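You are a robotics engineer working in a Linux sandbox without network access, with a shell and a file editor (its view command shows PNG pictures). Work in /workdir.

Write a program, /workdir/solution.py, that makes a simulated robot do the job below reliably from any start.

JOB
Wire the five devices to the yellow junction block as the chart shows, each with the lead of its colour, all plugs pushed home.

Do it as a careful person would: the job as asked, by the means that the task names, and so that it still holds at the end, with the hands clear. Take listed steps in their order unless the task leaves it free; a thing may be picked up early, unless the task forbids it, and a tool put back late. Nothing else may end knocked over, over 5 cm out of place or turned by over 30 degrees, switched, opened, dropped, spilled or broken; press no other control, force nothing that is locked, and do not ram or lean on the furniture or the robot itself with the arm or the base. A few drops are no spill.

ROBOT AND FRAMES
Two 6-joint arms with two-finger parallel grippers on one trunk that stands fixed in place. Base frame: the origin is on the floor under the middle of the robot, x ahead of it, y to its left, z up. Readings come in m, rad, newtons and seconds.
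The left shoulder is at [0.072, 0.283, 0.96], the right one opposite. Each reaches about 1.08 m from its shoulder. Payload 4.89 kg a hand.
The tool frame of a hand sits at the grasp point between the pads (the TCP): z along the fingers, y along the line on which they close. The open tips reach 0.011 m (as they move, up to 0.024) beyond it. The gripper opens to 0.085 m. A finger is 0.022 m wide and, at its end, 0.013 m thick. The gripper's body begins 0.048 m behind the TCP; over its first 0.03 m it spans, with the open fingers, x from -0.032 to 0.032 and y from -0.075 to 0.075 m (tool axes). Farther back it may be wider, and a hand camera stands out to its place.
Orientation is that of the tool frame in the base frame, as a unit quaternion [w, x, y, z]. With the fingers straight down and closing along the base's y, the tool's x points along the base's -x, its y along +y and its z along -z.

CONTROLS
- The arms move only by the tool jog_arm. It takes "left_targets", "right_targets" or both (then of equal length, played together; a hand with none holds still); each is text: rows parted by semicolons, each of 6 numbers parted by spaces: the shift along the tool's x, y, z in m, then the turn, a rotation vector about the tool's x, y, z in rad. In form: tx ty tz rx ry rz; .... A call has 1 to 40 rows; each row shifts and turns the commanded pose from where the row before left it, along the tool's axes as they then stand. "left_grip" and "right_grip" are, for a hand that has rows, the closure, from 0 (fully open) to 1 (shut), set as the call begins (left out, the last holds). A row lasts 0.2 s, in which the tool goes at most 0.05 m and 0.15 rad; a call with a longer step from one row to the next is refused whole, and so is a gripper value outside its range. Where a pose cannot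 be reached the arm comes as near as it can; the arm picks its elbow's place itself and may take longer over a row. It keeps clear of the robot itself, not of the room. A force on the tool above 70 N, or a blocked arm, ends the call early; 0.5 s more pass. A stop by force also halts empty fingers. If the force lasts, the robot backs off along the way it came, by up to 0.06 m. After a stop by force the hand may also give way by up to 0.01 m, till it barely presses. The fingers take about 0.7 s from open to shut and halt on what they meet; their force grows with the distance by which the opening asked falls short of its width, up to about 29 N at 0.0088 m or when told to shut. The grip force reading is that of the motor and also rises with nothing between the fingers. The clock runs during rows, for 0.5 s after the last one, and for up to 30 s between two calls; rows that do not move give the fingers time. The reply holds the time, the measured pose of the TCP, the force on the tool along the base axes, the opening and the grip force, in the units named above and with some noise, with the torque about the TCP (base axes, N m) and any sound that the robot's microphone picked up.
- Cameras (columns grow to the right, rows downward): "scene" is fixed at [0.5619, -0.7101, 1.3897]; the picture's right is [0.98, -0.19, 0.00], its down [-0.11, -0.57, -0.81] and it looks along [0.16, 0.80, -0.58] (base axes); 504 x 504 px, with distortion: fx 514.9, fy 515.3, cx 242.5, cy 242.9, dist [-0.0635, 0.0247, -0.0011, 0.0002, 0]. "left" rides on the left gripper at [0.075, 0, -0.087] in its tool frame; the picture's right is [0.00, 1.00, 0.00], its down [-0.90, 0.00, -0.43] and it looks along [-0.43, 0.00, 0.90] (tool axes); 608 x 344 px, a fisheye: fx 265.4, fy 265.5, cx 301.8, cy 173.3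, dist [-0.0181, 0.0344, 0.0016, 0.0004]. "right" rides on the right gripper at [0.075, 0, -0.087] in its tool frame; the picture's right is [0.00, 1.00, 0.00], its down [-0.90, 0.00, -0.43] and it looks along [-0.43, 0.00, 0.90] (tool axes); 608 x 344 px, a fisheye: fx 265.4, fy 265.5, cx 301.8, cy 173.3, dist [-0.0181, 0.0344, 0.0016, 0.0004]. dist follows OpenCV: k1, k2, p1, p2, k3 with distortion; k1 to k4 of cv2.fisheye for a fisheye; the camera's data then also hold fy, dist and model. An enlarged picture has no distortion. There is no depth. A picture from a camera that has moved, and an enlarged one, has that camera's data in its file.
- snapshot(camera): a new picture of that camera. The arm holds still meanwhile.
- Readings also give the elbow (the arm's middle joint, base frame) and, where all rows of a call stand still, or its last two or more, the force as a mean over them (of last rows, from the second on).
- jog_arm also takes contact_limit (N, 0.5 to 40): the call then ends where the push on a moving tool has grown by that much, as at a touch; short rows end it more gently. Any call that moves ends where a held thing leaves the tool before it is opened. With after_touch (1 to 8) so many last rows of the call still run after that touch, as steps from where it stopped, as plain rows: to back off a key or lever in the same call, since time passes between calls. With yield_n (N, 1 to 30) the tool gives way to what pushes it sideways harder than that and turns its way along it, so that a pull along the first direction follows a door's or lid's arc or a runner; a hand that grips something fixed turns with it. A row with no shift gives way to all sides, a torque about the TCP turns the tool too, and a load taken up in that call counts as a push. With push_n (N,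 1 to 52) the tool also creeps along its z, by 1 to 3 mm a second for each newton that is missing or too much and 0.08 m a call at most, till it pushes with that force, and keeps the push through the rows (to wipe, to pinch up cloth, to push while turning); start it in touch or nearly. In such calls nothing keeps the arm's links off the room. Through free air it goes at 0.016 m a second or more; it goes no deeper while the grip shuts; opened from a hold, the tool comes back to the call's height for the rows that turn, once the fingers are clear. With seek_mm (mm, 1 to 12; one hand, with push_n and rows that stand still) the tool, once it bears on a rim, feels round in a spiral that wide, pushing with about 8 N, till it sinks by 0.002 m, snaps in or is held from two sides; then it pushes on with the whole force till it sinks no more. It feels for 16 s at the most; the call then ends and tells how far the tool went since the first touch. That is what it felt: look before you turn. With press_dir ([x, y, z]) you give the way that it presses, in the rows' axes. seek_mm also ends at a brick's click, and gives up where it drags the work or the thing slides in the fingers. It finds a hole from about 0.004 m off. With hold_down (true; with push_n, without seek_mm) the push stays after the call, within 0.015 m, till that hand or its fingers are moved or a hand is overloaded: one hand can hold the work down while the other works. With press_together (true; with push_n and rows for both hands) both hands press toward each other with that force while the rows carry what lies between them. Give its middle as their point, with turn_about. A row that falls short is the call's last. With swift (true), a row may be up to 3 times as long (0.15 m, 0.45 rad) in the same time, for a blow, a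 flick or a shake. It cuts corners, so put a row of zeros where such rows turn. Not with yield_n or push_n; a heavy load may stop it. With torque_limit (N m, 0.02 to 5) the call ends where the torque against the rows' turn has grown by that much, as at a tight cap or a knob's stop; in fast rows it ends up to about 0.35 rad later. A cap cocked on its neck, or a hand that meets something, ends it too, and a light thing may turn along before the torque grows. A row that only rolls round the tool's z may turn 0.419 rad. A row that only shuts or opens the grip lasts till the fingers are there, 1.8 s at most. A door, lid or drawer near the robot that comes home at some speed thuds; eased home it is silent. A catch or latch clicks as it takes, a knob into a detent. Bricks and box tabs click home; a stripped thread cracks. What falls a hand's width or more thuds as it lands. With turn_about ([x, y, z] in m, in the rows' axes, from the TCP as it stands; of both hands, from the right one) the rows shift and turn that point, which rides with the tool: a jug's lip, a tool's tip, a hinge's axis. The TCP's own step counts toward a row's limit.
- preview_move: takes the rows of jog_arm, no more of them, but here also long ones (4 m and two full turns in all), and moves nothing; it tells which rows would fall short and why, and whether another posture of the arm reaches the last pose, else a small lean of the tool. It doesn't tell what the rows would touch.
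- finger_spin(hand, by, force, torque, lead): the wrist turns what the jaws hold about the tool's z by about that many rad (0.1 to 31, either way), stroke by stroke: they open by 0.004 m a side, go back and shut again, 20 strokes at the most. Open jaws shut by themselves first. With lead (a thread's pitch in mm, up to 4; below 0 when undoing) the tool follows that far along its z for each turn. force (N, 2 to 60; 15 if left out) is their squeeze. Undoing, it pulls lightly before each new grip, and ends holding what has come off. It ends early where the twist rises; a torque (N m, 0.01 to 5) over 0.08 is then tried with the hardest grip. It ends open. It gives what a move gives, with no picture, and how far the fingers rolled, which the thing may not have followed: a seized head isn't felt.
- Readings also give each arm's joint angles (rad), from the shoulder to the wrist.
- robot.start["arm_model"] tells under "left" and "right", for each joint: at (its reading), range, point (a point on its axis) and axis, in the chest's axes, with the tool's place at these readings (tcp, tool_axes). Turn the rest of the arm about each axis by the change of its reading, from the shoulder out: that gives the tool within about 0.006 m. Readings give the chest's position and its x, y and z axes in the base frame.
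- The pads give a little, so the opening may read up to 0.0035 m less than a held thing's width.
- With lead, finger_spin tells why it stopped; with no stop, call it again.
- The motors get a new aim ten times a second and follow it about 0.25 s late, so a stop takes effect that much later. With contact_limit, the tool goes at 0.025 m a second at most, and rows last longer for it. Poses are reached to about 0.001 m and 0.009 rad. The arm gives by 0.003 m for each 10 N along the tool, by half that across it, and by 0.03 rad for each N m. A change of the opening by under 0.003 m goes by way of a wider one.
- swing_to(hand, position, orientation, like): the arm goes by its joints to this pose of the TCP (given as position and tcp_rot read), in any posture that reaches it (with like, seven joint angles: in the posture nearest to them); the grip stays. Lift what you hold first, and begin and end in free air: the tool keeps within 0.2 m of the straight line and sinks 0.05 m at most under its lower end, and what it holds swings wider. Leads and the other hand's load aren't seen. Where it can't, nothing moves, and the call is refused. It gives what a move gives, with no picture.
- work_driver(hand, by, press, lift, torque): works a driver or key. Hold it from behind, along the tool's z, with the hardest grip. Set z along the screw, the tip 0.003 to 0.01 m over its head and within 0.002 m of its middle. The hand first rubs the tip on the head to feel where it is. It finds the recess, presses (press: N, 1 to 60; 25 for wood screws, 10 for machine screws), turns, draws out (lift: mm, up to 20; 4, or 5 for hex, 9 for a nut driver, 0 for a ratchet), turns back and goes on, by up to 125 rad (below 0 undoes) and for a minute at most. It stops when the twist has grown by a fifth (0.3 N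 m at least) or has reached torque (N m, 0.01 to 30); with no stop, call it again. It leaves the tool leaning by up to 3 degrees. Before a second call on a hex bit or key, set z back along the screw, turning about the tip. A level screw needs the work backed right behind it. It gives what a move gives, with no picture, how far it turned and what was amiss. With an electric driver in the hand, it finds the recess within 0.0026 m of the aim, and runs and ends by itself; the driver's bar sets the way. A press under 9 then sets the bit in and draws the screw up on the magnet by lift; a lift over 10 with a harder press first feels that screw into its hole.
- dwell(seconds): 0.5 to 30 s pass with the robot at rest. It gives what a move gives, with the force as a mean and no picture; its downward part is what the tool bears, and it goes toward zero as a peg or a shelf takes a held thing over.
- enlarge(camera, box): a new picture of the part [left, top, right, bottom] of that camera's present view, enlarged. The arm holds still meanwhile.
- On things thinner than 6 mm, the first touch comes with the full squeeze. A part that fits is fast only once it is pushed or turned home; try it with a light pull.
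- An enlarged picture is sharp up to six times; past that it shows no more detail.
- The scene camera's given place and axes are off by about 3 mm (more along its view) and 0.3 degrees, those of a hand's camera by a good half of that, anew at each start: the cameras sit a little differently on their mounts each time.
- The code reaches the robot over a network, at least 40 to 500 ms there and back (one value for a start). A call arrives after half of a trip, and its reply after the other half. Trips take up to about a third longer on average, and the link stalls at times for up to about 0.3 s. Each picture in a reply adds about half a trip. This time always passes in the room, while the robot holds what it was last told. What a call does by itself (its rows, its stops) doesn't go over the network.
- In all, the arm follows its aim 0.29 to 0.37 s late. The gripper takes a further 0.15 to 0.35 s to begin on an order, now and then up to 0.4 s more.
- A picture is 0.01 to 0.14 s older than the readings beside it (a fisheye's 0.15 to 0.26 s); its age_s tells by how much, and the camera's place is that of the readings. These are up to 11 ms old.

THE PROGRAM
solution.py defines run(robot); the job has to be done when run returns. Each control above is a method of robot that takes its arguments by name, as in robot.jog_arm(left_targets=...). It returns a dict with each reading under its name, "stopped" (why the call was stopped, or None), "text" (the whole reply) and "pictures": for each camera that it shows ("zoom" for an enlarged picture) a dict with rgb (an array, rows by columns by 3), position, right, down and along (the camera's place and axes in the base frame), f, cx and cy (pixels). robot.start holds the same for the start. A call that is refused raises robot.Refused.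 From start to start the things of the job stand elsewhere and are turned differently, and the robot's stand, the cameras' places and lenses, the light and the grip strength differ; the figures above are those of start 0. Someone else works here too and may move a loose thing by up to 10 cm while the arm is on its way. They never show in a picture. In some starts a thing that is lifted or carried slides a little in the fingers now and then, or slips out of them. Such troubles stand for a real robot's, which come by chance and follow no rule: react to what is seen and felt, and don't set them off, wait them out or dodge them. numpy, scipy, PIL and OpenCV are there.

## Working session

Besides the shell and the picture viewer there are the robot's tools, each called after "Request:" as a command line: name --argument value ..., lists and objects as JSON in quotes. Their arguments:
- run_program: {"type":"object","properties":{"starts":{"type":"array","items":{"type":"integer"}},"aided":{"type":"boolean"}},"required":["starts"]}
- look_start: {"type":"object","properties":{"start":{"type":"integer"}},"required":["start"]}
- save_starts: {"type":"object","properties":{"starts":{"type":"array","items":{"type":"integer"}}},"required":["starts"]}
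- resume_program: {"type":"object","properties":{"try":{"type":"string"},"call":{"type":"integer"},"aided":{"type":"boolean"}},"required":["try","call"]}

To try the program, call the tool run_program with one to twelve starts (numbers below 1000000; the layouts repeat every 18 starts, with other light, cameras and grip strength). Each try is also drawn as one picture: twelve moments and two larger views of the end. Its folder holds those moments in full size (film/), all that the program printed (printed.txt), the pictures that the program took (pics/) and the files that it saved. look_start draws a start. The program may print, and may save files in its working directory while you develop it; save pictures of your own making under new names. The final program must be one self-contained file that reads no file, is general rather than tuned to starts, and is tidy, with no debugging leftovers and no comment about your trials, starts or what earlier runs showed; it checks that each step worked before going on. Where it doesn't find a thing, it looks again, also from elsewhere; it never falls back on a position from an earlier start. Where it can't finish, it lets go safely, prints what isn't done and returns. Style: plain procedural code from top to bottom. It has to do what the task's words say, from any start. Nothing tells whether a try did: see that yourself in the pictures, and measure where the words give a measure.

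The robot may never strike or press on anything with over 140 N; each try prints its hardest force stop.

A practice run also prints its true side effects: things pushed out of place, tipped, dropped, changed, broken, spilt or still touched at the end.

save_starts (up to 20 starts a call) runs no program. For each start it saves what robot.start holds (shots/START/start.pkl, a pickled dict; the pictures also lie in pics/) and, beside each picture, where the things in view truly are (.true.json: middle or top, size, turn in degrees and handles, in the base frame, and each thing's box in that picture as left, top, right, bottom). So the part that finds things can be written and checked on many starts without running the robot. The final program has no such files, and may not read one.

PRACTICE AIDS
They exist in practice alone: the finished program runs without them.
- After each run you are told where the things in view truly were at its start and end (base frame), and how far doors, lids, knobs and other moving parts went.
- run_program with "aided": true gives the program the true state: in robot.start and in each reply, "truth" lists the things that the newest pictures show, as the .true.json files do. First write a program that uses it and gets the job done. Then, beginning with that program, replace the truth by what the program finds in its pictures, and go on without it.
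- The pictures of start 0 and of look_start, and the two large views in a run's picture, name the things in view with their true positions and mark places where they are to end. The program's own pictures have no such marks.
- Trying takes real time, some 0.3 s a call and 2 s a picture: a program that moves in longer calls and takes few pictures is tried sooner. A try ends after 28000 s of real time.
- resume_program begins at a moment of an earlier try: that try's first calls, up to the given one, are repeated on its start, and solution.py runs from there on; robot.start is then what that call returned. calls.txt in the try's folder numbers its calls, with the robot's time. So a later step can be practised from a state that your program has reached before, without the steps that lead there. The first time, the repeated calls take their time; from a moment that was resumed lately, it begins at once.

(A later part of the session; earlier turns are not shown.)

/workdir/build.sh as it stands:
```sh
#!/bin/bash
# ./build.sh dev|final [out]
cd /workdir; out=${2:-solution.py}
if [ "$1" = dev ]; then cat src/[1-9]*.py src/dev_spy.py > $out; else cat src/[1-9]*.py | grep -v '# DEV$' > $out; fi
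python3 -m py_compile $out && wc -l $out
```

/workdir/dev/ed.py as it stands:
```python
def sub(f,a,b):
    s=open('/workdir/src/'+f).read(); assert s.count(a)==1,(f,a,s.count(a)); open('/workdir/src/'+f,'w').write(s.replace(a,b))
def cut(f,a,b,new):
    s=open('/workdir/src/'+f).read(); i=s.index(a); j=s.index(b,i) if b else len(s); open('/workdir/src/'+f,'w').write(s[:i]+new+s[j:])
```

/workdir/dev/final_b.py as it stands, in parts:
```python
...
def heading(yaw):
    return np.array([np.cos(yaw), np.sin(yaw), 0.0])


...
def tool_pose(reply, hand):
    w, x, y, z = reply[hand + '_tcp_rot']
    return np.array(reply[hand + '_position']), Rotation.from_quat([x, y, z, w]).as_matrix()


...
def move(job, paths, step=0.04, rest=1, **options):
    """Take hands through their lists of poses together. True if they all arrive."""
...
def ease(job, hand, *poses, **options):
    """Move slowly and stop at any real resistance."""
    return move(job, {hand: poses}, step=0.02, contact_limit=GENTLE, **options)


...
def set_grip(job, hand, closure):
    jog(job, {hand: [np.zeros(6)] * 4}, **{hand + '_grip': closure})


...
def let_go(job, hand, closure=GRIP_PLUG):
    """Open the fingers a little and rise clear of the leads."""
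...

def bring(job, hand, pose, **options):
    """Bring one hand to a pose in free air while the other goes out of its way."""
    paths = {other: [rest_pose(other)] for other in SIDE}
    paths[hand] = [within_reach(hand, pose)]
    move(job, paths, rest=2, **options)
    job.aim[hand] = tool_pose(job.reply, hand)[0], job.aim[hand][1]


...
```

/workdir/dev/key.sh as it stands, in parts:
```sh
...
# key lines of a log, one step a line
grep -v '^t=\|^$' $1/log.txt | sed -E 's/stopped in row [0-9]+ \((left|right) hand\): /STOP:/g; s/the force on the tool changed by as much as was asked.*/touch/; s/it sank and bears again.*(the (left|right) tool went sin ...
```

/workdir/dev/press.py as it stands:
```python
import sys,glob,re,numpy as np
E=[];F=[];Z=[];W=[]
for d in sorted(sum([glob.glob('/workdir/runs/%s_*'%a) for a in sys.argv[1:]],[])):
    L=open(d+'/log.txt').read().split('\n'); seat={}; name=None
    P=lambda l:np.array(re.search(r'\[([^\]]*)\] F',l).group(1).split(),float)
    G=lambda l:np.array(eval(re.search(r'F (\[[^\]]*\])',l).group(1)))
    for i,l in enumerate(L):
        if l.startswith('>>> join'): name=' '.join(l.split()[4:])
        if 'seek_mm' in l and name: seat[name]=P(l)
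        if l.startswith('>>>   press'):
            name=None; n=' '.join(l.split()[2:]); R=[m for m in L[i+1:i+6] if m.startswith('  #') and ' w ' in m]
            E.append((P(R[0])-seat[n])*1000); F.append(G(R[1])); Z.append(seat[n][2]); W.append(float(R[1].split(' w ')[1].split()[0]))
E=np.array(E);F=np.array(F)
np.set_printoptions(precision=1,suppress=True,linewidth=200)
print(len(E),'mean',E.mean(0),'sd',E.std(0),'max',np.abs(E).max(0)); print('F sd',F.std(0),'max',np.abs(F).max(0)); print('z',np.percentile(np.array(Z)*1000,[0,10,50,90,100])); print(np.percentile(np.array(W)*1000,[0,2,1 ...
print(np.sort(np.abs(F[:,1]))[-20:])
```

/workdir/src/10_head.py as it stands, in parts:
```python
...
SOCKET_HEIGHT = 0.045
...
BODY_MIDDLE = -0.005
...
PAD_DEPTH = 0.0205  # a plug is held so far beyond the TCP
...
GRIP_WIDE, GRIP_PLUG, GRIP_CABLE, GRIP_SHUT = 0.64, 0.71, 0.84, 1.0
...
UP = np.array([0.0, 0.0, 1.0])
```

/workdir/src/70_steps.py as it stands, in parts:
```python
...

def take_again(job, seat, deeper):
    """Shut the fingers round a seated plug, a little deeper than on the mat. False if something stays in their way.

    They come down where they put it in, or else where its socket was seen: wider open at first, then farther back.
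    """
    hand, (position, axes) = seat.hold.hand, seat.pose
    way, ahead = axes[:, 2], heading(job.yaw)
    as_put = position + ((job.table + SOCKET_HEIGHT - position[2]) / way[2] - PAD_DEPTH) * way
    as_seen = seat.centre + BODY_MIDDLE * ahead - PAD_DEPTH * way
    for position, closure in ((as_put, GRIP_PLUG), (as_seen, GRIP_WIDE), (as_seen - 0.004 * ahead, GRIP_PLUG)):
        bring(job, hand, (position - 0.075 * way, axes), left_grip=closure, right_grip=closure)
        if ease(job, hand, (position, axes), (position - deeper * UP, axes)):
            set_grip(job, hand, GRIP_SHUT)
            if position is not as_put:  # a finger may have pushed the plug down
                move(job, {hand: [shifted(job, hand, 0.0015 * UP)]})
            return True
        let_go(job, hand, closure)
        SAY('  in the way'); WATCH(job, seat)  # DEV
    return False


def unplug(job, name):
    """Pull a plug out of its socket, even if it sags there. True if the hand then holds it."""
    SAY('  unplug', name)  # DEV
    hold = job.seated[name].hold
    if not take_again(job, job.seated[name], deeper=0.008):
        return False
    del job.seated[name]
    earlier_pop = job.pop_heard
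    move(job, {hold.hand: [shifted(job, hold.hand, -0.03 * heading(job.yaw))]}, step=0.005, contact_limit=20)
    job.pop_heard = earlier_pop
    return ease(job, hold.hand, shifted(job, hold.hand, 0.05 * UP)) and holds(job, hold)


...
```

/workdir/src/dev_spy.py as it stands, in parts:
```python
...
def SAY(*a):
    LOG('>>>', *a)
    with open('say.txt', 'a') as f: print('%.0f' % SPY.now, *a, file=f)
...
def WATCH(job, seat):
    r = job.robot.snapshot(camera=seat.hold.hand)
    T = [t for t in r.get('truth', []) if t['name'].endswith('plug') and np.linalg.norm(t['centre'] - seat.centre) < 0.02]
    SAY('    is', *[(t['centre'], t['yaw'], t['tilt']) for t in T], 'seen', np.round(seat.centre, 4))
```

```bash
cd /workdir && python3 - <<'E'
import sys; sys.path.insert(0,'dev')
from ed import *
cut('70_steps.py','def take_again','def unplug','''def come_down(job, hand, pose, deeper, closure):
    """Lower the open fingers to a pose and a little below it. False if they meet something on the way."""
    position, axes = pose
    bring(job, hand, (position - 0.075 * axes[:, 2], axes), left_grip=closure, right_grip=closure)
    if not ease(job, hand, (position - 0.02 * axes[:, 2], axes), rest=2):
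        return False
    correct_aim(job, hand)
    return ease(job, hand, pose, (position - deeper * UP, axes))


def take_again(job, seat, deeper):
    """Shut the fingers round a seated plug, a little deeper than on the mat. False if something stays in their way.

    They come down where they put it in, or else where its socket was seen: wider open at first, then farther back.
    """
    hand, (position, axes) = seat.hold.hand, seat.pose
    way, ahead = axes[:, 2], heading(job.yaw)
    as_put = position + ((job.table + SOCKET_HEIGHT - position[2]) / way[2] - PAD_DEPTH) * way
    as_seen = seat.centre + BODY_MIDDLE * ahead - PAD_DEPTH * way
    for position, closure in ((as_put, GRIP_PLUG), (as_seen, GRIP_WIDE), (as_seen - 0.004 * ahead, GRIP_PLUG)):
        if come_down(job, hand, (position, axes), deeper, closure):
            set_grip(job, hand, GRIP_SHUT)
            return True
        let_go(job, hand, closure)
        SAY('  in the way'); WATCH(job, seat)  # DEV
    return False


''')
import glob
f=[x for x in glob.glob('src/*.py') if 'def bring(' in open(x).read()][0].split('/')[1]
sub(f,'''    move(job, paths, rest=2, **options)
    job.aim[hand] = tool_pose(job.reply, hand)[0], job.aim[hand][1]
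''','''    move(job, paths, rest=2, **options)
    correct_aim(job, hand)
''')
sub(f,'''def bring(''','''def correct_aim(job, hand):
    """Let the next move start from where the resting hand reads itself to be."""
    job.aim[hand] = tool_pose(job.reply, hand)[0], job.aim[hand][1]


def bring(''')
s=open('dev/press.py').read().replace("for m in L[i+1:i+6]","for m in L[i+2:i+7]").replace("print(np.sort(np.abs(F[:,1]))[-20:])","print(np.sort(np.abs(E[:,1]))[-20:])")
open('dev/press2.py','w').write(s)
E
./build.sh dev
```

```text
1232 solution.py
```

Request:
run_program --starts '[5632,3854,4616,5378]' --aided true

```text
start 5632: the program ran to its end; ended at 1197 s after 315 calls; force stops 0; side effects: none; picture: runs/030_start5632/film.png
truly, at the start (base frame, m): green lead middle [0.601, 0.222, 0.743]; green plug middle [0.668, 0.313, 0.746], turned -58.0 degrees; green plug middle [0.714, 0.239, 0.746], turned -62.0 degrees; red lead middle [0.687, 0.155, 0.743]; red plug middle [0.787, 0.211, 0.746], turned -85.0 degrees; red plug middle [0.796, 0.122, 0.746], turned -84.0 degrees; white lead middle [0.687, -0.006, 0.743]; white plug middle [0.792, 0.039, 0.746], turned -90.0 degrees; white plug middle [0.793, -0.051, 0.746], turned -90.0 degrees; blue lead middle [0.622, -0.156, 0.744]; blue plug middle [0.719, -0.098, 0.746], turned -83.0 degrees; blue plug middle [0.732, -0.187, 0.746], turned -84.0 degrees; yellow lead middle [0.628, -0.188, 0.743]; yellow plug middle [0.735, -0.142, 0.746], turned -88.0 degrees; yellow plug middle [0.732, -0.232, 0.746], turned -90.0 degrees
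truly, at the end (base frame, m): green lead middle [0.74, 0.075, 0.777]; green plug middle [0.824, -0.035, 0.785], turned -90.0 degrees; green plug middle [0.824, 0.18, 0.785], turned -90.0 degrees; red lead middle [0.732, 0.146, 0.765]; red plug middle [0.824, 0.25, 0.785], turned -90.0 degrees; red plug middle [0.824, 0.045, 0.785], turned -91.0 degrees; white lead middle [0.73, 0.017, 0.763]; white plug middle [0.824, 0.11, 0.785], turned -90.0 degrees; white plug middle [0.824, -0.075, 0.785], turned -90.0 degrees; blue lead middle [0.722, -0.148, 0.764]; blue plug middle [0.824, -0.115, 0.785], turned -90.0 degrees; blue plug middle [0.824, -0.18, 0.785], turned -90.0 degrees; yellow lead middle [0.746, -0.122, 0.781]; yellow plug middle [0.824, -0.25, 0.785], turned -91.0 degrees; yellow plug middle [0.824, 0.005, 0.785], turned -89.0 degrees
All five devices are wired.

start 3854: the program ran to its end; ended at 1130 s after 349 calls; force stops 0; side effects: none; picture: runs/030_start3854/film.png
truly, at the start (base frame, m): green lead middle [0.65, 0.1, 0.743]; green plug middle [0.76, 0.13, 0.746], turned -98.0 degrees; green plug middle [0.748, 0.041, 0.746], turned -98.0 degrees; red lead middle [0.623, -0.078, 0.743]; red plug middle [0.718, -0.014, 0.746], turned -79.0 degrees; red plug middle [0.735, -0.103, 0.746], turned -79.0 degrees; white lead middle [0.691, -0.196, 0.743]; white plug middle [0.796, -0.152, 0.746], turned -91.0 degrees; white plug middle [0.796, -0.242, 0.746], turned -90.0 degrees; blue lead middle [0.646, -0.237, 0.744]; blue plug middle [0.757, -0.203, 0.746], turned -93.0 degrees; blue plug middle [0.745, -0.291, 0.746], turned -96.0 degrees; yellow lead middle [0.573, -0.321, 0.743]; yellow plug middle [0.67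, -0.259, 0.747], turned -77.0 degrees; yellow plug middle [0.684, -0.348, 0.746], turned -82.0 degrees
truly, at the end (base frame, m): green lead middle [0.74, -0.026, 0.777]; green plug middle [0.824, -0.135, 0.785], turned -90.0 degrees; green plug middle [0.824, 0.08, 0.785], turned -90.0 degrees; red lead middle [0.733, 0.046, 0.764]; red plug middle [0.824, 0.15, 0.785], turned -89.0 degrees; red plug middle [0.824, -0.055, 0.785], turned -90.0 degrees; white lead middle [0.73, -0.083, 0.762]; white plug middle [0.824, 0.01, 0.785], turned -90.0 degrees; white plug middle [0.824, -0.175, 0.785], turned -90.0 degrees; blue lead middle [0.722, -0.248, 0.764]; blue plug middle [0.824, -0.215, 0.785], turned -89.0 degrees; blue plug middle [0.824, -0.28, 0.785], turned -90.0 degrees; yellow lead middle [0.747, -0.222, 0.782]; yellow plug middle [0.824, -0.35, 0.785], turned -90.0 degrees; yellow plug middle [0.824, -0.095, 0.785], turned -90.0 degrees
All five devices are wired.

start 4616: the program ran to its end; ended at 962 s after 289 calls; force stops 0; side effects: none; picture: runs/030_start4616/film.png
truly, at the start (base frame, m): green lead middle [0.698, 0.388, 0.743]; green plug middle [0.812, 0.397, 0.746], turned -109.0 degrees; green plug middle [0.783, 0.311, 0.746], turned -109.0 degrees; red lead middle [0.675, 0.229, 0.743]; red plug middle [0.788, 0.245, 0.746], turned -105.0 degrees; red plug middle [0.765, 0.158, 0.746], turned -105.0 degrees; white lead middle [0.658, 0.048, 0.743]; white plug middle [0.765, 0.087, 0.746], turned -93.0 degrees; white plug middle [0.76, -0.003, 0.746], turned -93.0 degrees; blue lead middle [0.639, -0.112, 0.743]; blue plug middle [0.737, -0.053, 0.746], turned -83.0 degrees; blue plug middle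 [0.749, -0.143, 0.746], turned -83.0 degrees; yellow lead middle [0.652, -0.243, 0.743]; yellow plug middle [0.758, -0.2, 0.746], turned -91.0 degrees; yellow plug middle [0.757, -0.29, 0.746], turned -91.0 degrees
truly, at the end (base frame, m): green lead middle [0.739, 0.124, 0.778]; green plug middle [0.824, 0.015, 0.785], turned -91.0 degrees; green plug middle [0.824, 0.23, 0.785], turned -90.0 degrees; red lead middle [0.732, 0.197, 0.765]; red plug middle [0.824, 0.3, 0.785], turned -90.0 degrees; red plug middle [0.824, 0.095, 0.785], turned -90.0 degrees; white lead middle [0.73, 0.067, 0.763]; white plug middle [0.824, 0.16, 0.785], turned -90.0 degrees; white plug middle [0.824, -0.025, 0.785], turned -90.0 degrees; blue lead middle [0.722, -0.098, 0.764]; blue plug middle [0.824, -0.065, 0.785], turned -90.0 degrees; blue plug middle [0.824, -0.13, 0.785], turned -90.0 degrees; yellow lead middle [0.748, -0.072, 0.782]; yellow plug middle [0.824, -0.2, 0.785], turned -90.0 degrees; yellow plug middle [0.824, 0.055, 0.785], turned -90.0 degrees
All five devices are wired.

start 5378: the program ran to its end; ended at 958 s after 284 calls; force stops 0; side effects: none; picture: runs/030_start5378/film.png
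truly, at the start (base frame, m): green lead middle [0.745, 0.282, 0.743]; green plug middle [0.86, 0.279, 0.746], turned -114.0 degrees; green plug middle [0.823, 0.197, 0.746], turned -114.0 degrees; red lead middle [0.723, 0.095, 0.743]; red plug middle [0.833, 0.062, 0.746], turned -130.0 degrees; red plug middle [0.775, -0.007, 0.746], turned -130.0 degrees; white lead middle [0.696, -0.119, 0.743]; white plug middle [0.798, -0.068, 0.746], turned -86.0 degrees; white plug middle [0.804, -0.157, 0.746], turned -86.0 degrees; blue lead middle [0.693, -0.22, 0.743]; blue plug middle [0.806, -0.206, 0.746], turned -106.0 degrees; blue plug middle [0.781, -0.293, 0.746], turned -106.0 degrees; yellow lead middle [0.7, -0.398, 0.743]; yellow plug middle [0.811, -0.372, 0.746], turned -100.0 degrees; yellow plug middle [0.796, -0.461, 0.746], turned -100.0 degrees
truly, at the end (base frame, m): green lead middle [0.791, -0.025, 0.778]; green plug middle [0.874, -0.135, 0.785], turned -91.0 degrees; green plug middle [0.874, 0.08, 0.785], turned -90.0 degrees; red lead middle [0.782, 0.047, 0.765]; red plug middle [0.874, 0.15, 0.785], turned -89.0 degrees; red plug middle [0.874, -0.055, 0.785], turned -90.0 degrees; white lead middle [0.78, -0.083, 0.763]; white plug middle [0.874, 0.01, 0.785], turned -90.0 degrees; white plug middle [0.874, -0.175, 0.785], turned -90.0 degrees; blue lead middle [0.772, -0.249, 0.764]; blue plug middle [0.874, -0.215, 0.785], turned -89.0 degrees; blue plug middle [0.874, -0.28, 0.785], turned -90.0 degrees; yellow lead middle [0.802, -0.222, 0.782]; yellow plug middle [0.874, -0.35, 0.785], turned -91.0 degrees; yellow plug middle [0.874, -0.095, 0.785], turned -90.0 degrees
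All five devices are wired.
```

```bash
cd /workdir && python3 dev/press2.py 030; for d in runs/030_*; do echo "== $d"; awk '/press/{p=1} p' $d/say.txt | sed 's/seen.*//; s/^[0-9]* *//' | tr '\n' ' ' | sed 's/press/\npress/g'; echo; done; awk '/>>>   press/{p=1} p' runs/030_start5632/log.txt | head -32 | cut -c1-120
```

```text
40 mean [ 0.4 -0.1 -3.1] sd [1.2 1.  2.1] max [3.5 2.4 7.9]
F sd [0.8 2.  0.6] max [2.1 4.5 1.3]
z [802.  804.2 805.7 807.3 809. ]
[12.5 12.5 12.7 13.1 13.3 13.5]
[0.6 0.6 0.6 0.7 1.  1.  1.1 1.1 1.1 1.2 1.2 1.3 1.4 1.6 1.7 1.7 1.8 1.9 2.1 2.4]
== runs/030_start3854

press port 3 is ([0.824, -0.135, 0.785], -90.0, 90)  
press buzzer is ([0.824, 0.01, 0.785], -90.0, 89)  
press stop valve is ([0.824, 0.08, 0.785], -90.0, 90)  
press light barrier is ([0.824, 0.15, 0.785], -90.0, 90)  
press air sensor is ([0.824, -0.35, 0.785], -90.0, 90)  
press beacon is ([0.824, -0.28, 0.785], -90.0, 90)  
press port 5 is ([0.824, -0.215, 0.785], -89.0, 90)  
press port 4 is ([0.824, -0.175, 0.785], -90.0, 91)  
press port 2 is ([0.824, -0.095, 0.785], -90.0, 89)  
press port 1 is ([0.824, -0.055, 0.785], -90.0, 90)  
== runs/030_start4616

press port 3 is ([0.824, 0.015, 0.785], -91.0, 91)  
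press port 1 is ([0.824, 0.095, 0.785], -90.0, 91)  
press buzzer is ([0.824, 0.16, 0.785], -90.0, 90)  
press stop valve is ([0.824, 0.23, 0.785], -90.0, 90)  
press light barrier is ([0.824, 0.3, 0.785], -90.0, 90)  
press air sensor is ([0.824, -0.2, 0.785], -90.0, 90)  
press beacon is ([0.824, -0.13, 0.785], -90.0, 90)  
press port 5 is ([0.824, -0.065, 0.785], -90.0, 89)  
press port 4 is ([0.824, -0.025, 0.785], -90.0, 89)  
press port 2 is ([0.824, 0.055, 0.785], -90.0, 89)  
== runs/030_start5378

press port 3 is ([0.874, -0.135, 0.785], -91.0, 90)  
press buzzer is ([0.874, 0.01, 0.785], -90.0, 90)  
press stop valve is ([0.874, 0.08, 0.785], -90.0, 90)  
press light barrier is ([0.874, 0.15, 0.785], -89.0, 90)  
press air sensor is ([0.874, -0.35, 0.785], -91.0, 90)  
press beacon is ([0.874, -0.28, 0.785], -89.0, 90)  
press port 5 is ([0.874, -0.215, 0.785], -89.0, 90)  
press port 4 is ([0.874, -0.175, 0.785], -90.0, 90)  
press port 2 is ([0.874, -0.095, 0.785], -90.0, 90)  
press port 1 is ([0.874, -0.055, 0.785], -90.0, 90)  
== runs/030_start5632

press port 3 is ([0.824, -0.035, 0.785], -90.0, 90)  
press port 1 is ([0.824, 0.045, 0.785], -90.0, 90)  
press buzzer is ([0.824, 0.11, 0.785], -90.0, 90)  
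press stop valve is ([0.824, 0.18, 0.785], -90.0, 91)  
press light barrier is ([0.824, 0.25, 0.785], -90.0, 91)  
press air sensor is ([0.824, -0.25, 0.785], -91.0, 90)  
press beacon is ([0.824, -0.18, 0.785], -90.0, 90)  
press port 5 is ([0.824, -0.115, 0.785], -90.0, 90)  
press port 4 is ([0.824, -0.075, 0.785], -90.0, 90)  
press port 2 is ([0.824, 0.005, 0.785], -89.0, 90)  
>>>   press port 3
  #236 843.4 l [ 0.8083 -0.0363  0.8242] F [0.3, -0.1, -0.6] w 0.0246 contact_limit  
  #237 845.8 l [ 0.8122 -0.0339  0.8012] F [0.5, 0.1, 0.2] w 0.0246 contact_limit  
  #238 848.3 l [ 0.8122 -0.0339  0.8012] F [-0.9, -0.6, 0.0] w 0.0126  
  #239 866.3 l [ 0.8124 -0.0336  0.8013] F [-9.0, 0.6, 0.8] w 0.0126 seek_mm  the left tool went since the first touch: 
  #240 869.0 l [ 0.8124 -0.0336  0.8012] F [-0.7, -0.3, -0.2] w 0.0248  
  #241 872.7 l [ 0.7992 -0.0334  0.8581] F [0.3, -0.3, 0.4] w 0.0248 contact_limit  
>>>     is ([0.824, -0.035, 0.785], -90.0, 90) seen [ 0.8215 -0.0365  0.7873]
>>>   press port 1
  #244 879.3 l [0.8123 0.0453 0.8262] F [0.1, 0.7, 0.0] w 0.0248 contact_limit  
  #245 881.7 l [0.8163 0.0444 0.7997] F [-0.9, 0.6, 0.1] w 0.0248 contact_limit  
  #246 884.0 l [0.8176 0.0446 0.8001] F [0.4, 3.6, 0.6] w 0.0129  
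  #247 901.8 l [0.818  0.0448 0.8   ] F [-7.5, 5.2, 3.7] w 0.0129 seek_mm  the left tool went since the first touch: [0.
  #248 904.6 l [0.8179 0.0449 0.8   ] F [-0.1, 0.1, -0.2] w 0.0251  
  #249 908.3 l [0.8067 0.0426 0.8576] F [-1.0, -0.4, -0.6] w 0.0251 contact_limit  
>>>     is ([0.824, 0.045, 0.785], -90.0, 90) seen [0.8215 0.0436 0.7876]
>>>   press buzzer
  #252 914.6 l [0.815  0.1128 0.8239] F [0.7, -0.2, 0.2] w 0.0251 contact_limit  
  #253 917.0 l [0.8157 0.1081 0.8053] F [-0.2, -0.5, 0.1] w 0.0251 contact_limit  
  #254 919.5 l [0.8162 0.1093 0.8046] F [-0.9, 4.5, 0.5] w 0.013  
  #255 937.2 l [0.8164 0.1096 0.8047] F [-10.0, 5.7, 3.8] w 0.013 seek_mm  the left tool went since the first touch: [0.
  #256 939.8 l [0.8163 0.1097 0.8047] F [0.2, 1.1, 0.5] w 0.0243  
  #257 943.3 l [0.8054 0.1082 0.8567] F [-0.3, -0.2, 0.6] w 0.0243 contact_limit  
>>>     is ([0.824, 0.11, 0.785], -90.0, 90) seen [0.8215 0.1075 0.788 ]
>>>   press stop valve
  #260 949.8 l [0.8077 0.1791 0.821 ] F [0.4, -0.1, 0.2] w 0.0243 contact_limit  
  #261 952.0 l [0.8173 0.1796 0.8041] F [-0.2, 0.0, 0.0] w 0.0243 contact_limit  
  #262 954.4 l [0.8172 0.1796 0.8043] F [-0.1, -1.0, -0.7] w 0.0128  
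  #263 972.1 l [0.8175 0.1797 0.8042] F [-7.8, -1.4, -0.2] w 0.0131 seek_mm  the left tool went since the first touch: [
  #264 974.9 l [0.8175 0.1797 0.8043] F [0.2, -0.2, 0.2] w 0.0249  
  #265 978.4 l [0.81   0.1793 0.8601] F [0.0, -0.2, 0.0] w 0.0249 contact_limit  
>>>     is ([0.824, 0.18, 0.785], -90.0, 91) seen [0.8215 0.1785 0.7891]
```

```bash
cd /workdir && ./build.sh final && grep -n "DEV\|LOG\|SAY\|SPY\|WATCH\|open(" solution.py; awk 'length>120' solution.py; python3 -m pyflakes solution.py 2>/dev/null; cp solution.py dev/final_c.py; md5sum solution.py; diff dev/final_b.py solution.py
```

```text
1161 solution.py
aed4a82b9cd4e948d845c2101f54e6e3  solution.py
48c48
< GRIP_PLUG, GRIP_CABLE, GRIP_SHUT = 0.71, 0.84, 1.0
---
> GRIP_WIDE, GRIP_PLUG, GRIP_CABLE, GRIP_SHUT = 0.64, 0.71, 0.84, 1.0
549a550,554
> def correct_aim(job, hand):
>     """Let the next move start from where the resting hand reads itself to be."""
>     job.aim[hand] = tool_pose(job.reply, hand)[0], job.aim[hand][1]
> 
> 
555c560
<     job.aim[hand] = tool_pose(job.reply, hand)[0], job.aim[hand][1]
---
>     correct_aim(job, hand)
898c903,904
<             job.seated[name] = SimpleNamespace(hold=hold, pose=job.aim[hand], tip=tip, centre=hole - COLLAR_END * way)
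---
>             job.seated[name] = SimpleNamespace(hold=hold, pose=job.aim[hand], tip=tip, centre=hole - COLLAR_END * way,
>                                                pressed=False)
906a913,922
> def come_down(job, hand, pose, deeper, closure):
>     """Lower the open fingers to a pose and a little below it. False if they meet something on the way."""
>     position, axes = pose
>     bring(job, hand, (position - 0.075 * axes[:, 2], axes), left_grip=closure, right_grip=closure)
>     if not ease(job, hand, (position - 0.02 * axes[:, 2], axes), rest=2):
>         return False
>     correct_aim(job, hand)
>     return ease(job, hand, pose, (position - deeper * UP, axes))
> 
> 
908c924,927
<     """Shut the fingers round a seated plug, a little deeper than on the mat. False if something is in their way."""
---
>     """Shut the fingers round a seated plug, a little deeper than on the mat. False if something stays in their way.
> 
>     They come down where they put it in, or else where its socket was seen: wider open at first, then farther back.
>     """
910,916c929,937
<     way = axes[:, 2]
<     position = position + ((job.table + SOCKET_HEIGHT - position[2]) / way[2] - PAD_DEPTH) * way
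<     bring(job, hand, (position - 0.075 * way, axes), left_grip=GRIP_PLUG, right_grip=GRIP_PLUG)
<     arrived = ease(job, hand, (position, axes), (position - deeper * UP, axes))
<     if arrived:
<         set_grip(job, hand, GRIP_SHUT)
<     return arrived
---
>     way, ahead = axes[:, 2], heading(job.yaw)
>     as_put = position + ((job.table + SOCKET_HEIGHT - position[2]) / way[2] - PAD_DEPTH) * way
>     as_seen = seat.centre + BODY_MIDDLE * ahead - PAD_DEPTH * way
>     for position, closure in ((as_put, GRIP_PLUG), (as_seen, GRIP_WIDE), (as_seen - 0.004 * ahead, GRIP_PLUG)):
>         if come_down(job, hand, (position, axes), deeper, closure):
>             set_grip(job, hand, GRIP_SHUT)
>             return True
>         let_go(job, hand, closure)
>     return False
935,941c956,963
<     if take_again(job, seat, deeper=0.002):
<         if holds(job, seat.hold):
<             push_home(job, hand, seat.tip, 1, 20)
<         else:
<             let_go(job, hand)
<             if unplug(job, name):
<                 lay_down(job, seat.hold, mat_point(job, to_left(job, seat.centre), 0.08, PLUG_RADIUS))
---
>     reached = take_again(job, seat, deeper=0.002)
>     seat.pressed = reached and holds(job, seat.hold)
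>     if seat.pressed:
>         push_home(job, hand, seat.tip, 1, 20)
>     elif reached:
>         let_go(job, hand)
>         if unplug(job, name):
>             lay_down(job, seat.hold, mat_point(job, to_left(job, seat.centre), 0.08, PLUG_RADIUS))
1137a1160
>     undone += ['last press on the plug in ' + name for name, seat in job.seated.items() if not seat.pressed]
```

Request:
run_program --starts '[7200,7399,7598,7797,7996,8195,8394,8593,8792]' --aided false

```text
start 7200: the program ran to its end; ended at 1109 s after 340 calls; force stops 0; side effects: none; picture: runs/031_start7200/film.png
truly, at the start (base frame, m): green lead middle [0.589, 0.283, 0.743]; green plug middle [0.698, 0.318, 0.746], turned -95.0 degrees; green plug middle [0.69, 0.228, 0.746], turned -95.0 degrees; red lead middle [0.625, 0.125, 0.743]; red plug middle [0.721, 0.181, 0.746], turned -82.0 degrees; red plug middle [0.737, 0.101, 0.746], turned -82.0 degrees; white lead middle [0.679, 0.032, 0.743]; white plug middle [0.792, 0.046, 0.746], turned -107.0 degrees; white plug middle [0.768, -0.041, 0.746], turned -105.0 degrees; blue lead middle [0.653, -0.147, 0.745]; blue plug middle [0.745, -0.09, 0.746], turned -85.0 degrees; blue plug middle [0.77, -0.176, 0.746], turned -84.0 degrees; yellow lead middle [0.647, -0.153, 0.743]; yellow plug middle [0.769, -0.133, 0.746], turned -103.0 degrees; yellow plug middle [0.728, -0.223, 0.746], turned -100.0 degrees
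truly, at the end (base frame, m): green lead middle [0.74, 0.075, 0.779]; green plug middle [0.824, -0.034, 0.785], turned -92.0 degrees; green plug middle [0.824, 0.18, 0.785], turned -90.0 degrees; red lead middle [0.732, 0.147, 0.765]; red plug middle [0.824, 0.25, 0.785], turned -90.0 degrees; red plug middle [0.824, 0.046, 0.785], turned -91.0 degrees; white lead middle [0.73, 0.017, 0.763]; white plug middle [0.824, 0.11, 0.785], turned -89.0 degrees; white plug middle [0.824, -0.075, 0.785], turned -90.0 degrees; blue lead middle [0.722, -0.147, 0.764]; blue plug middle [0.824, -0.115, 0.785], turned -92.0 degrees; blue plug middle [0.824, -0.18, 0.785], turned -90.0 degrees; yellow lead middle [0.747, -0.122, 0.783]; yellow plug middle [0.824, -0.25, 0.785], turned -90.0 degrees; yellow plug middle [0.824, 0.005, 0.786], turned -90.0 degrees
All five devices are wired.

start 7399: the program ran to its end; ended at 1162 s after 320 calls; force stops 0; side effects: none; picture: runs/031_start7399/film.png
truly, at the start (base frame, m): green lead middle [0.639, 0.27, 0.743]; green plug middle [0.753, 0.27, 0.746], turned -113.0 degrees; green plug middle [0.718, 0.188, 0.746], turned -114.0 degrees; red lead middle [0.679, 0.221, 0.744]; red plug middle [0.793, 0.205, 0.746], turned -121.0 degrees; red plug middle [0.745, 0.128, 0.746], turned -121.0 degrees; white lead middle [0.735, 0.055, 0.743]; white plug middle [0.842, 0.095, 0.746], turned -92.0 degrees; white plug middle [0.838, 0.005, 0.746], turned -92.0 degrees; blue lead middle [0.636, -0.015, 0.743]; blue plug middle [0.723, 0.058, 0.747], turned -72.0 degrees; blue plug middle [0.75, -0.028, 0.746], turned -73.0 degrees; yellow lead middle [0.715, -0.26, 0.743]; yellow plug middle [0.781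, -0.166, 0.746], turned -58.0 degrees; yellow plug middle [0.829, -0.242, 0.746], turned -58.0 degrees
truly, at the end (base frame, m): green lead middle [0.79, 0.125, 0.775]; green plug middle [0.874, 0.015, 0.785], turned -91.0 degrees; green plug middle [0.874, 0.23, 0.785], turned -90.0 degrees; red lead middle [0.782, 0.197, 0.764]; red plug middle [0.874, 0.3, 0.785], turned -90.0 degrees; red plug middle [0.874, 0.095, 0.785], turned -91.0 degrees; white lead middle [0.78, 0.067, 0.763]; white plug middle [0.874, 0.16, 0.785], turned -90.0 degrees; white plug middle [0.874, -0.025, 0.785], turned -90.0 degrees; blue lead middle [0.772, -0.099, 0.764]; blue plug middle [0.874, -0.065, 0.785], turned -90.0 degrees; blue plug middle [0.874, -0.13, 0.785], turned -90.0 degrees; yellow lead middle [0.798, -0.072, 0.781]; yellow plug middle [0.874, -0.2, 0.785], turned -91.0 degrees; yellow plug middle [0.874, 0.055, 0.785], turned -89.0 degrees
All five devices are wired.

start 7598: the program ran to its end; ended at 1117 s after 305 calls; force stops 0; side effects: none; picture: runs/031_start7598/film.png
truly, at the start (base frame, m): green lead middle [0.65, 0.1, 0.743]; green plug middle [0.76, 0.13, 0.746], turned -98.0 degrees; green plug middle [0.748, 0.041, 0.746], turned -98.0 degrees; red lead middle [0.623, -0.078, 0.743]; red plug middle [0.718, -0.014, 0.746], turned -79.0 degrees; red plug middle [0.735, -0.103, 0.746], turned -79.0 degrees; white lead middle [0.691, -0.196, 0.743]; white plug middle [0.796, -0.152, 0.746], turned -91.0 degrees; white plug middle [0.796, -0.242, 0.746], turned -90.0 degrees; blue lead middle [0.646, -0.237, 0.744]; blue plug middle [0.757, -0.203, 0.746], turned -93.0 degrees; blue plug middle [0.745, -0.291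, 0.746], turned -96.0 degrees; yellow lead middle [0.573, -0.321, 0.743]; yellow plug middle [0.67, -0.259, 0.747], turned -77.0 degrees; yellow plug middle [0.684, -0.348, 0.746], turned -82.0 degrees
truly, at the end (base frame, m): green lead middle [0.74, -0.026, 0.776]; green plug middle [0.824, -0.135, 0.785], turned -91.0 degrees; green plug middle [0.824, 0.08, 0.785], turned -90.0 degrees; red lead middle [0.733, 0.046, 0.763]; red plug middle [0.824, 0.15, 0.785], turned -90.0 degrees; red plug middle [0.824, -0.055, 0.785], turned -90.0 degrees; white lead middle [0.73, -0.084, 0.762]; white plug middle [0.824, 0.01, 0.785], turned -90.0 degrees; white plug middle [0.824, -0.175, 0.785], turned -90.0 degrees; blue lead middle [0.722, -0.247, 0.764]; blue plug middle [0.824, -0.215, 0.785], turned -90.0 degrees; blue plug middle [0.824, -0.28, 0.785], turned -90.0 degrees; yellow lead middle [0.747, -0.222, 0.782]; yellow plug middle [0.824, -0.35, 0.785], turned -91.0 degrees; yellow plug middle [0.824, -0.095, 0.785], turned -89.0 degrees
All five devices are wired.

start 7797: the program ran to its end; ended at 1025 s after 312 calls; force stops 0; side effects: none; picture: runs/031_start7797/film.png
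truly, at the start (base frame, m): green lead middle [0.636, 0.048, 0.743]; green plug middle [0.722, 0.126, 0.746], turned -71.0 degrees; green plug middle [0.746, 0.042, 0.746], turned -68.0 degrees; red lead middle [0.686, 0.045, 0.744]; red plug middle [0.795, 0.084, 0.746], turned -95.0 degrees; red plug middle [0.786, -0.006, 0.746], turned -90.0 degrees; white lead middle [0.656, -0.165, 0.743]; white plug middle [0.704, -0.074, 0.746], turned -59.0 degrees; white plug middle [0.776, -0.134, 0.746], turned -56.0 degrees; blue lead middle [0.654, -0.195, 0.745]; blue plug middle [0.768, -0.193, 0.747], turned -110.0 degrees; blue plug middle [0.734, -0.275, 0.746], turned -113.0 degrees; yellow lead middle [0.649, -0.405, 0.743]; yellow plug middle [0.756, -0.363, 0.746], turned -92.0 degrees; yellow plug middle [0.753, -0.453, 0.746], turned -92.0 degrees
truly, at the end (base frame, m): green lead middle [0.741, -0.025, 0.776]; green plug middle [0.824, -0.135, 0.785], turned -90.0 degrees; green plug middle [0.824, 0.08, 0.785], turned -90.0 degrees; red lead middle [0.732, 0.046, 0.764]; red plug middle [0.824, 0.15, 0.785], turned -89.0 degrees; red plug middle [0.824, -0.055, 0.785], turned -90.0 degrees; white lead middle [0.73, -0.083, 0.763]; white plug middle [0.824, 0.01, 0.785], turned -90.0 degrees; white plug middle [0.824, -0.175, 0.785], turned -90.0 degrees; blue lead middle [0.722, -0.248, 0.763]; blue plug middle [0.824, -0.215, 0.785], turned -90.0 degrees; blue plug middle [0.824, -0.28, 0.785], turned -90.0 degrees; yellow lead middle [0.747, -0.223, 0.782]; yellow plug middle [0.824, -0.35, 0.785], turned -90.0 degrees; yellow plug middle [0.824, -0.095, 0.785], turned -89.0 degrees
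All five devices are wired.

start 7996: the program ran to its end; ended at 1010 s after 291 calls; force stops 0; side effects: none; picture: runs/031_start7996/film.png
truly, at the start (base frame, m): green lead middle [0.679, 0.199, 0.743]; green plug middle [0.764, 0.275, 0.746], turned -71.0 degrees; green plug middle [0.793, 0.189, 0.746], turned -71.0 degrees; red lead middle [0.593, -0.067, 0.743]; red plug middle [0.683, 0.005, 0.746], turned -75.0 degrees; red plug middle [0.706, -0.082, 0.746], turned -75.0 degrees; white lead middle [0.671, -0.222, 0.743]; white plug middle [0.76, -0.152, 0.746], turned -79.0 degrees; white plug middle [0.784, -0.239, 0.746], turned -73.0 degrees; blue lead middle [0.644, -0.242, 0.744]; blue plug middle [0.747, -0.207, 0.746], turned -95.0 degrees; blue plug middle [0.752, -0.285, 0.746], turned -93.0 degrees; yellow lead middle [0.619, -0.411, 0.743]; yellow plug middle [0.711, -0.343, 0.746], turned -77.0 degrees; yellow plug middle [0.732, -0.43, 0.746], turned -77.0 degrees
truly, at the end (base frame, m): green lead middle [0.74, -0.027, 0.777]; green plug middle [0.824, -0.135, 0.785], turned -90.0 degrees; green plug middle [0.824, 0.08, 0.785], turned -90.0 degrees; red lead middle [0.733, 0.046, 0.763]; red plug middle [0.824, 0.15, 0.785], turned -90.0 degrees; red plug middle [0.824, -0.055, 0.785], turned -90.0 degrees; white lead middle [0.73, -0.083, 0.763]; white plug middle [0.824, 0.01, 0.785], turned -90.0 degrees; white plug middle [0.824, -0.175, 0.785], turned -90.0 degrees; blue lead middle [0.722, -0.248, 0.763]; blue plug middle [0.824, -0.215, 0.785], turned -90.0 degrees; blue plug middle [0.824, -0.28, 0.785], turned -90.0 degrees; yellow lead middle [0.751, -0.223, 0.783]; yellow plug middle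 [0.824, -0.35, 0.785], turned -90.0 degrees; yellow plug middle [0.824, -0.095, 0.785], turned -90.0 degrees
All five devices are wired.

start 8195: the program ran to its end; ended at 1110 s after 331 calls; force stops 0; side effects: none; picture: runs/031_start8195/film.png
truly, at the start (base frame, m): green lead middle [0.721, 0.282, 0.743]; green plug middle [0.814, 0.348, 0.746], turned -78.0 degrees; green plug middle [0.833, 0.26, 0.746], turned -78.0 degrees; red lead middle [0.725, 0.119, 0.743]; red plug middle [0.809, 0.197, 0.746], turned -70.0 degrees; red plug middle [0.839, 0.112, 0.746], turned -70.0 degrees; white lead middle [0.708, 0.002, 0.743]; white plug middle [0.818, 0.036, 0.746], turned -96.0 degrees; white plug middle [0.808, -0.054, 0.746], turned -96.0 degrees; blue lead middle [0.675, -0.175, 0.743]; blue plug middle [0.762, -0.101, 0.746], turned -73.0 degrees; blue plug middle [0.788, -0.187, 0.746], turned -73.0 degrees; yellow lead middle [0.732, -0.263, 0.743]; yellow plug middle [0.842, -0.232, 0.746], turned -97.0 degrees; yellow plug middle [0.83, -0.321, 0.746], turned -97.0 degrees
truly, at the end (base frame, m): green lead middle [0.79, 0.074, 0.777]; green plug middle [0.874, -0.035, 0.785], turned -91.0 degrees; green plug middle [0.874, 0.18, 0.785], turned -90.0 degrees; red lead middle [0.782, 0.146, 0.764]; red plug middle [0.874, 0.25, 0.785], turned -90.0 degrees; red plug middle [0.874, 0.045, 0.785], turned -91.0 degrees; white lead middle [0.78, 0.017, 0.763]; white plug middle [0.874, 0.11, 0.785], turned -90.0 degrees; white plug middle [0.874, -0.075, 0.785], turned -90.0 degrees; blue lead middle [0.772, -0.148, 0.763]; blue plug middle [0.874, -0.115, 0.785], turned -90.0 degrees; blue plug middle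 [0.874, -0.18, 0.785], turned -90.0 degrees; yellow lead middle [0.799, -0.123, 0.783]; yellow plug middle [0.874, -0.25, 0.785], turned -90.0 degrees; yellow plug middle [0.874, 0.005, 0.785], turned -90.0 degrees
All five devices are wired.

start 8394: the program ran to its end; ended at 910 s after 276 calls; force stops 0; side effects: none; picture: runs/031_start8394/film.png
truly, at the start (base frame, m): green lead middle [0.619, 0.242, 0.742]; green plug middle [0.731, 0.267, 0.746], turned -100.0 degrees; green plug middle [0.714, 0.179, 0.747], turned -100.0 degrees; red lead middle [0.702, 0.17, 0.743]; red plug middle [0.802, 0.226, 0.746], turned -84.0 degrees; red plug middle [0.812, 0.137, 0.746], turned -84.0 degrees; white lead middle [0.688, 0.041, 0.743]; white plug middle [0.79, 0.095, 0.746], turned -85.0 degrees; white plug middle [0.797, 0.005, 0.746], turned -85.0 degrees; blue lead middle [0.716, -0.09, 0.743]; blue plug middle [0.825, -0.055, 0.746], turned -95.0 degrees; blue plug middle [0.817, -0.144, 0.746], turned -95.0 degrees; yellow lead middle [0.704, -0.276, 0.743]; yellow plug middle [0.801, -0.216, 0.746], turned -81.0 degrees; yellow plug middle [0.814, -0.305, 0.746], turned -81.0 degrees
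truly, at the end (base frame, m): green lead middle [0.79, 0.124, 0.777]; green plug middle [0.874, 0.015, 0.785], turned -90.0 degrees; green plug middle [0.874, 0.23, 0.785], turned -90.0 degrees; red lead middle [0.782, 0.196, 0.764]; red plug middle [0.874, 0.3, 0.785], turned -89.0 degrees; red plug middle [0.874, 0.095, 0.785], turned -91.0 degrees; white lead middle [0.78, 0.067, 0.763]; white plug middle [0.874, 0.16, 0.785], turned -90.0 degrees; white plug middle [0.874, -0.025, 0.785], turned -90.0 degrees; blue lead middle [0.772, -0.099, 0.764]; blue plug middle [0.874, -0.065, 0.785], turned -89.0 degrees; blue plug middle [0.874, -0.13, 0.785], turned -90.0 degrees; yellow lead middle [0.798, -0.072, 0.782]; yellow plug middle [0.874, -0.2, 0.785], turned -90.0 degrees; yellow plug middle [0.874, 0.055, 0.785], turned -90.0 degrees
All five devices are wired.

start 8593: the program ran to its end; ended at 975 s after 277 calls; force stops 0; side effects: none; picture: runs/031_start8593/film.png
truly, at the start (base frame, m): green lead middle [0.737, 0.306, 0.743]; green plug middle [0.844, 0.346, 0.746], turned -92.0 degrees; green plug middle [0.841, 0.256, 0.746], turned -92.0 degrees; red lead middle [0.681, 0.165, 0.743]; red plug middle [0.795, 0.157, 0.746], turned -117.0 degrees; red plug middle [0.754, 0.077, 0.746], turned -117.0 degrees; white lead middle [0.724, 0.012, 0.743]; white plug middle [0.826, 0.067, 0.746], turned -87.0 degrees; white plug middle [0.831, -0.023, 0.746], turned -87.0 degrees; blue lead middle [0.671, -0.085, 0.743]; blue plug middle [0.786, -0.083, 0.746], turned -113.0 degrees; blue plug middle [0.751, -0.167, 0.746], turned -113.0 degrees; yellow lead middle [0.673, -0.28, 0.743]; yellow plug middle [0.783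, -0.246, 0.746], turned -96.0 degrees; yellow plug middle [0.773, -0.336, 0.746], turned -96.0 degrees
truly, at the end (base frame, m): green lead middle [0.79, 0.074, 0.778]; green plug middle [0.874, -0.035, 0.785], turned -91.0 degrees; green plug middle [0.874, 0.18, 0.785], turned -90.0 degrees; red lead middle [0.783, 0.146, 0.764]; red plug middle [0.874, 0.25, 0.785], turned -90.0 degrees; red plug middle [0.874, 0.045, 0.785], turned -91.0 degrees; white lead middle [0.78, 0.014, 0.763]; white plug middle [0.874, 0.11, 0.785], turned -90.0 degrees; white plug middle [0.874, -0.075, 0.785], turned -90.0 degrees; blue lead middle [0.772, -0.149, 0.763]; blue plug middle [0.874, -0.115, 0.785], turned -90.0 degrees; blue plug middle [0.874, -0.18, 0.785], turned -90.0 degrees; yellow lead middle [0.803, -0.122, 0.783]; yellow plug middle [0.874, -0.25, 0.785], turned -91.0 degrees; yellow plug middle [0.874, 0.005, 0.785], turned -90.0 degrees
All five devices are wired.

start 8792: the program ran to its end; ended at 986 s after 274 calls; force stops 0; side effects: none; picture: runs/031_start8792/film.png
truly, at the start (base frame, m): green lead middle [0.698, 0.388, 0.743]; green plug middle [0.812, 0.397, 0.746], turned -109.0 degrees; green plug middle [0.783, 0.311, 0.746], turned -109.0 degrees; red lead middle [0.675, 0.229, 0.743]; red plug middle [0.788, 0.245, 0.746], turned -105.0 degrees; red plug middle [0.765, 0.158, 0.746], turned -105.0 degrees; white lead middle [0.658, 0.048, 0.743]; white plug middle [0.765, 0.087, 0.746], turned -93.0 degrees; white plug middle [0.76, -0.003, 0.746], turned -93.0 degrees; blue lead middle [0.639, -0.112, 0.743]; blue plug middle [0.737, -0.053, 0.746], turned -83.0 degrees; blue plug middle [0.749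, -0.143, 0.746], turned -83.0 degrees; yellow lead middle [0.652, -0.243, 0.743]; yellow plug middle [0.758, -0.2, 0.746], turned -91.0 degrees; yellow plug middle [0.757, -0.29, 0.746], turned -91.0 degrees
truly, at the end (base frame, m): green lead middle [0.74, 0.124, 0.778]; green plug middle [0.824, 0.015, 0.785], turned -90.0 degrees; green plug middle [0.824, 0.23, 0.785], turned -90.0 degrees; red lead middle [0.732, 0.196, 0.765]; red plug middle [0.824, 0.3, 0.785], turned -90.0 degrees; red plug middle [0.824, 0.095, 0.785], turned -90.0 degrees; white lead middle [0.73, 0.067, 0.763]; white plug middle [0.824, 0.16, 0.785], turned -90.0 degrees; white plug middle [0.824, -0.025, 0.785], turned -90.0 degrees; blue lead middle [0.722, -0.097, 0.764]; blue plug middle [0.824, -0.065, 0.785], turned -91.0 degrees; blue plug middle [0.824, -0.13, 0.785], turned -90.0 degrees; yellow lead middle [0.748, -0.073, 0.783]; yellow plug middle [0.824, -0.2, 0.785], turned -90.0 degrees; yellow plug middle [0.824, 0.055, 0.785], turned -89.0 degrees
All five devices are wired.
```

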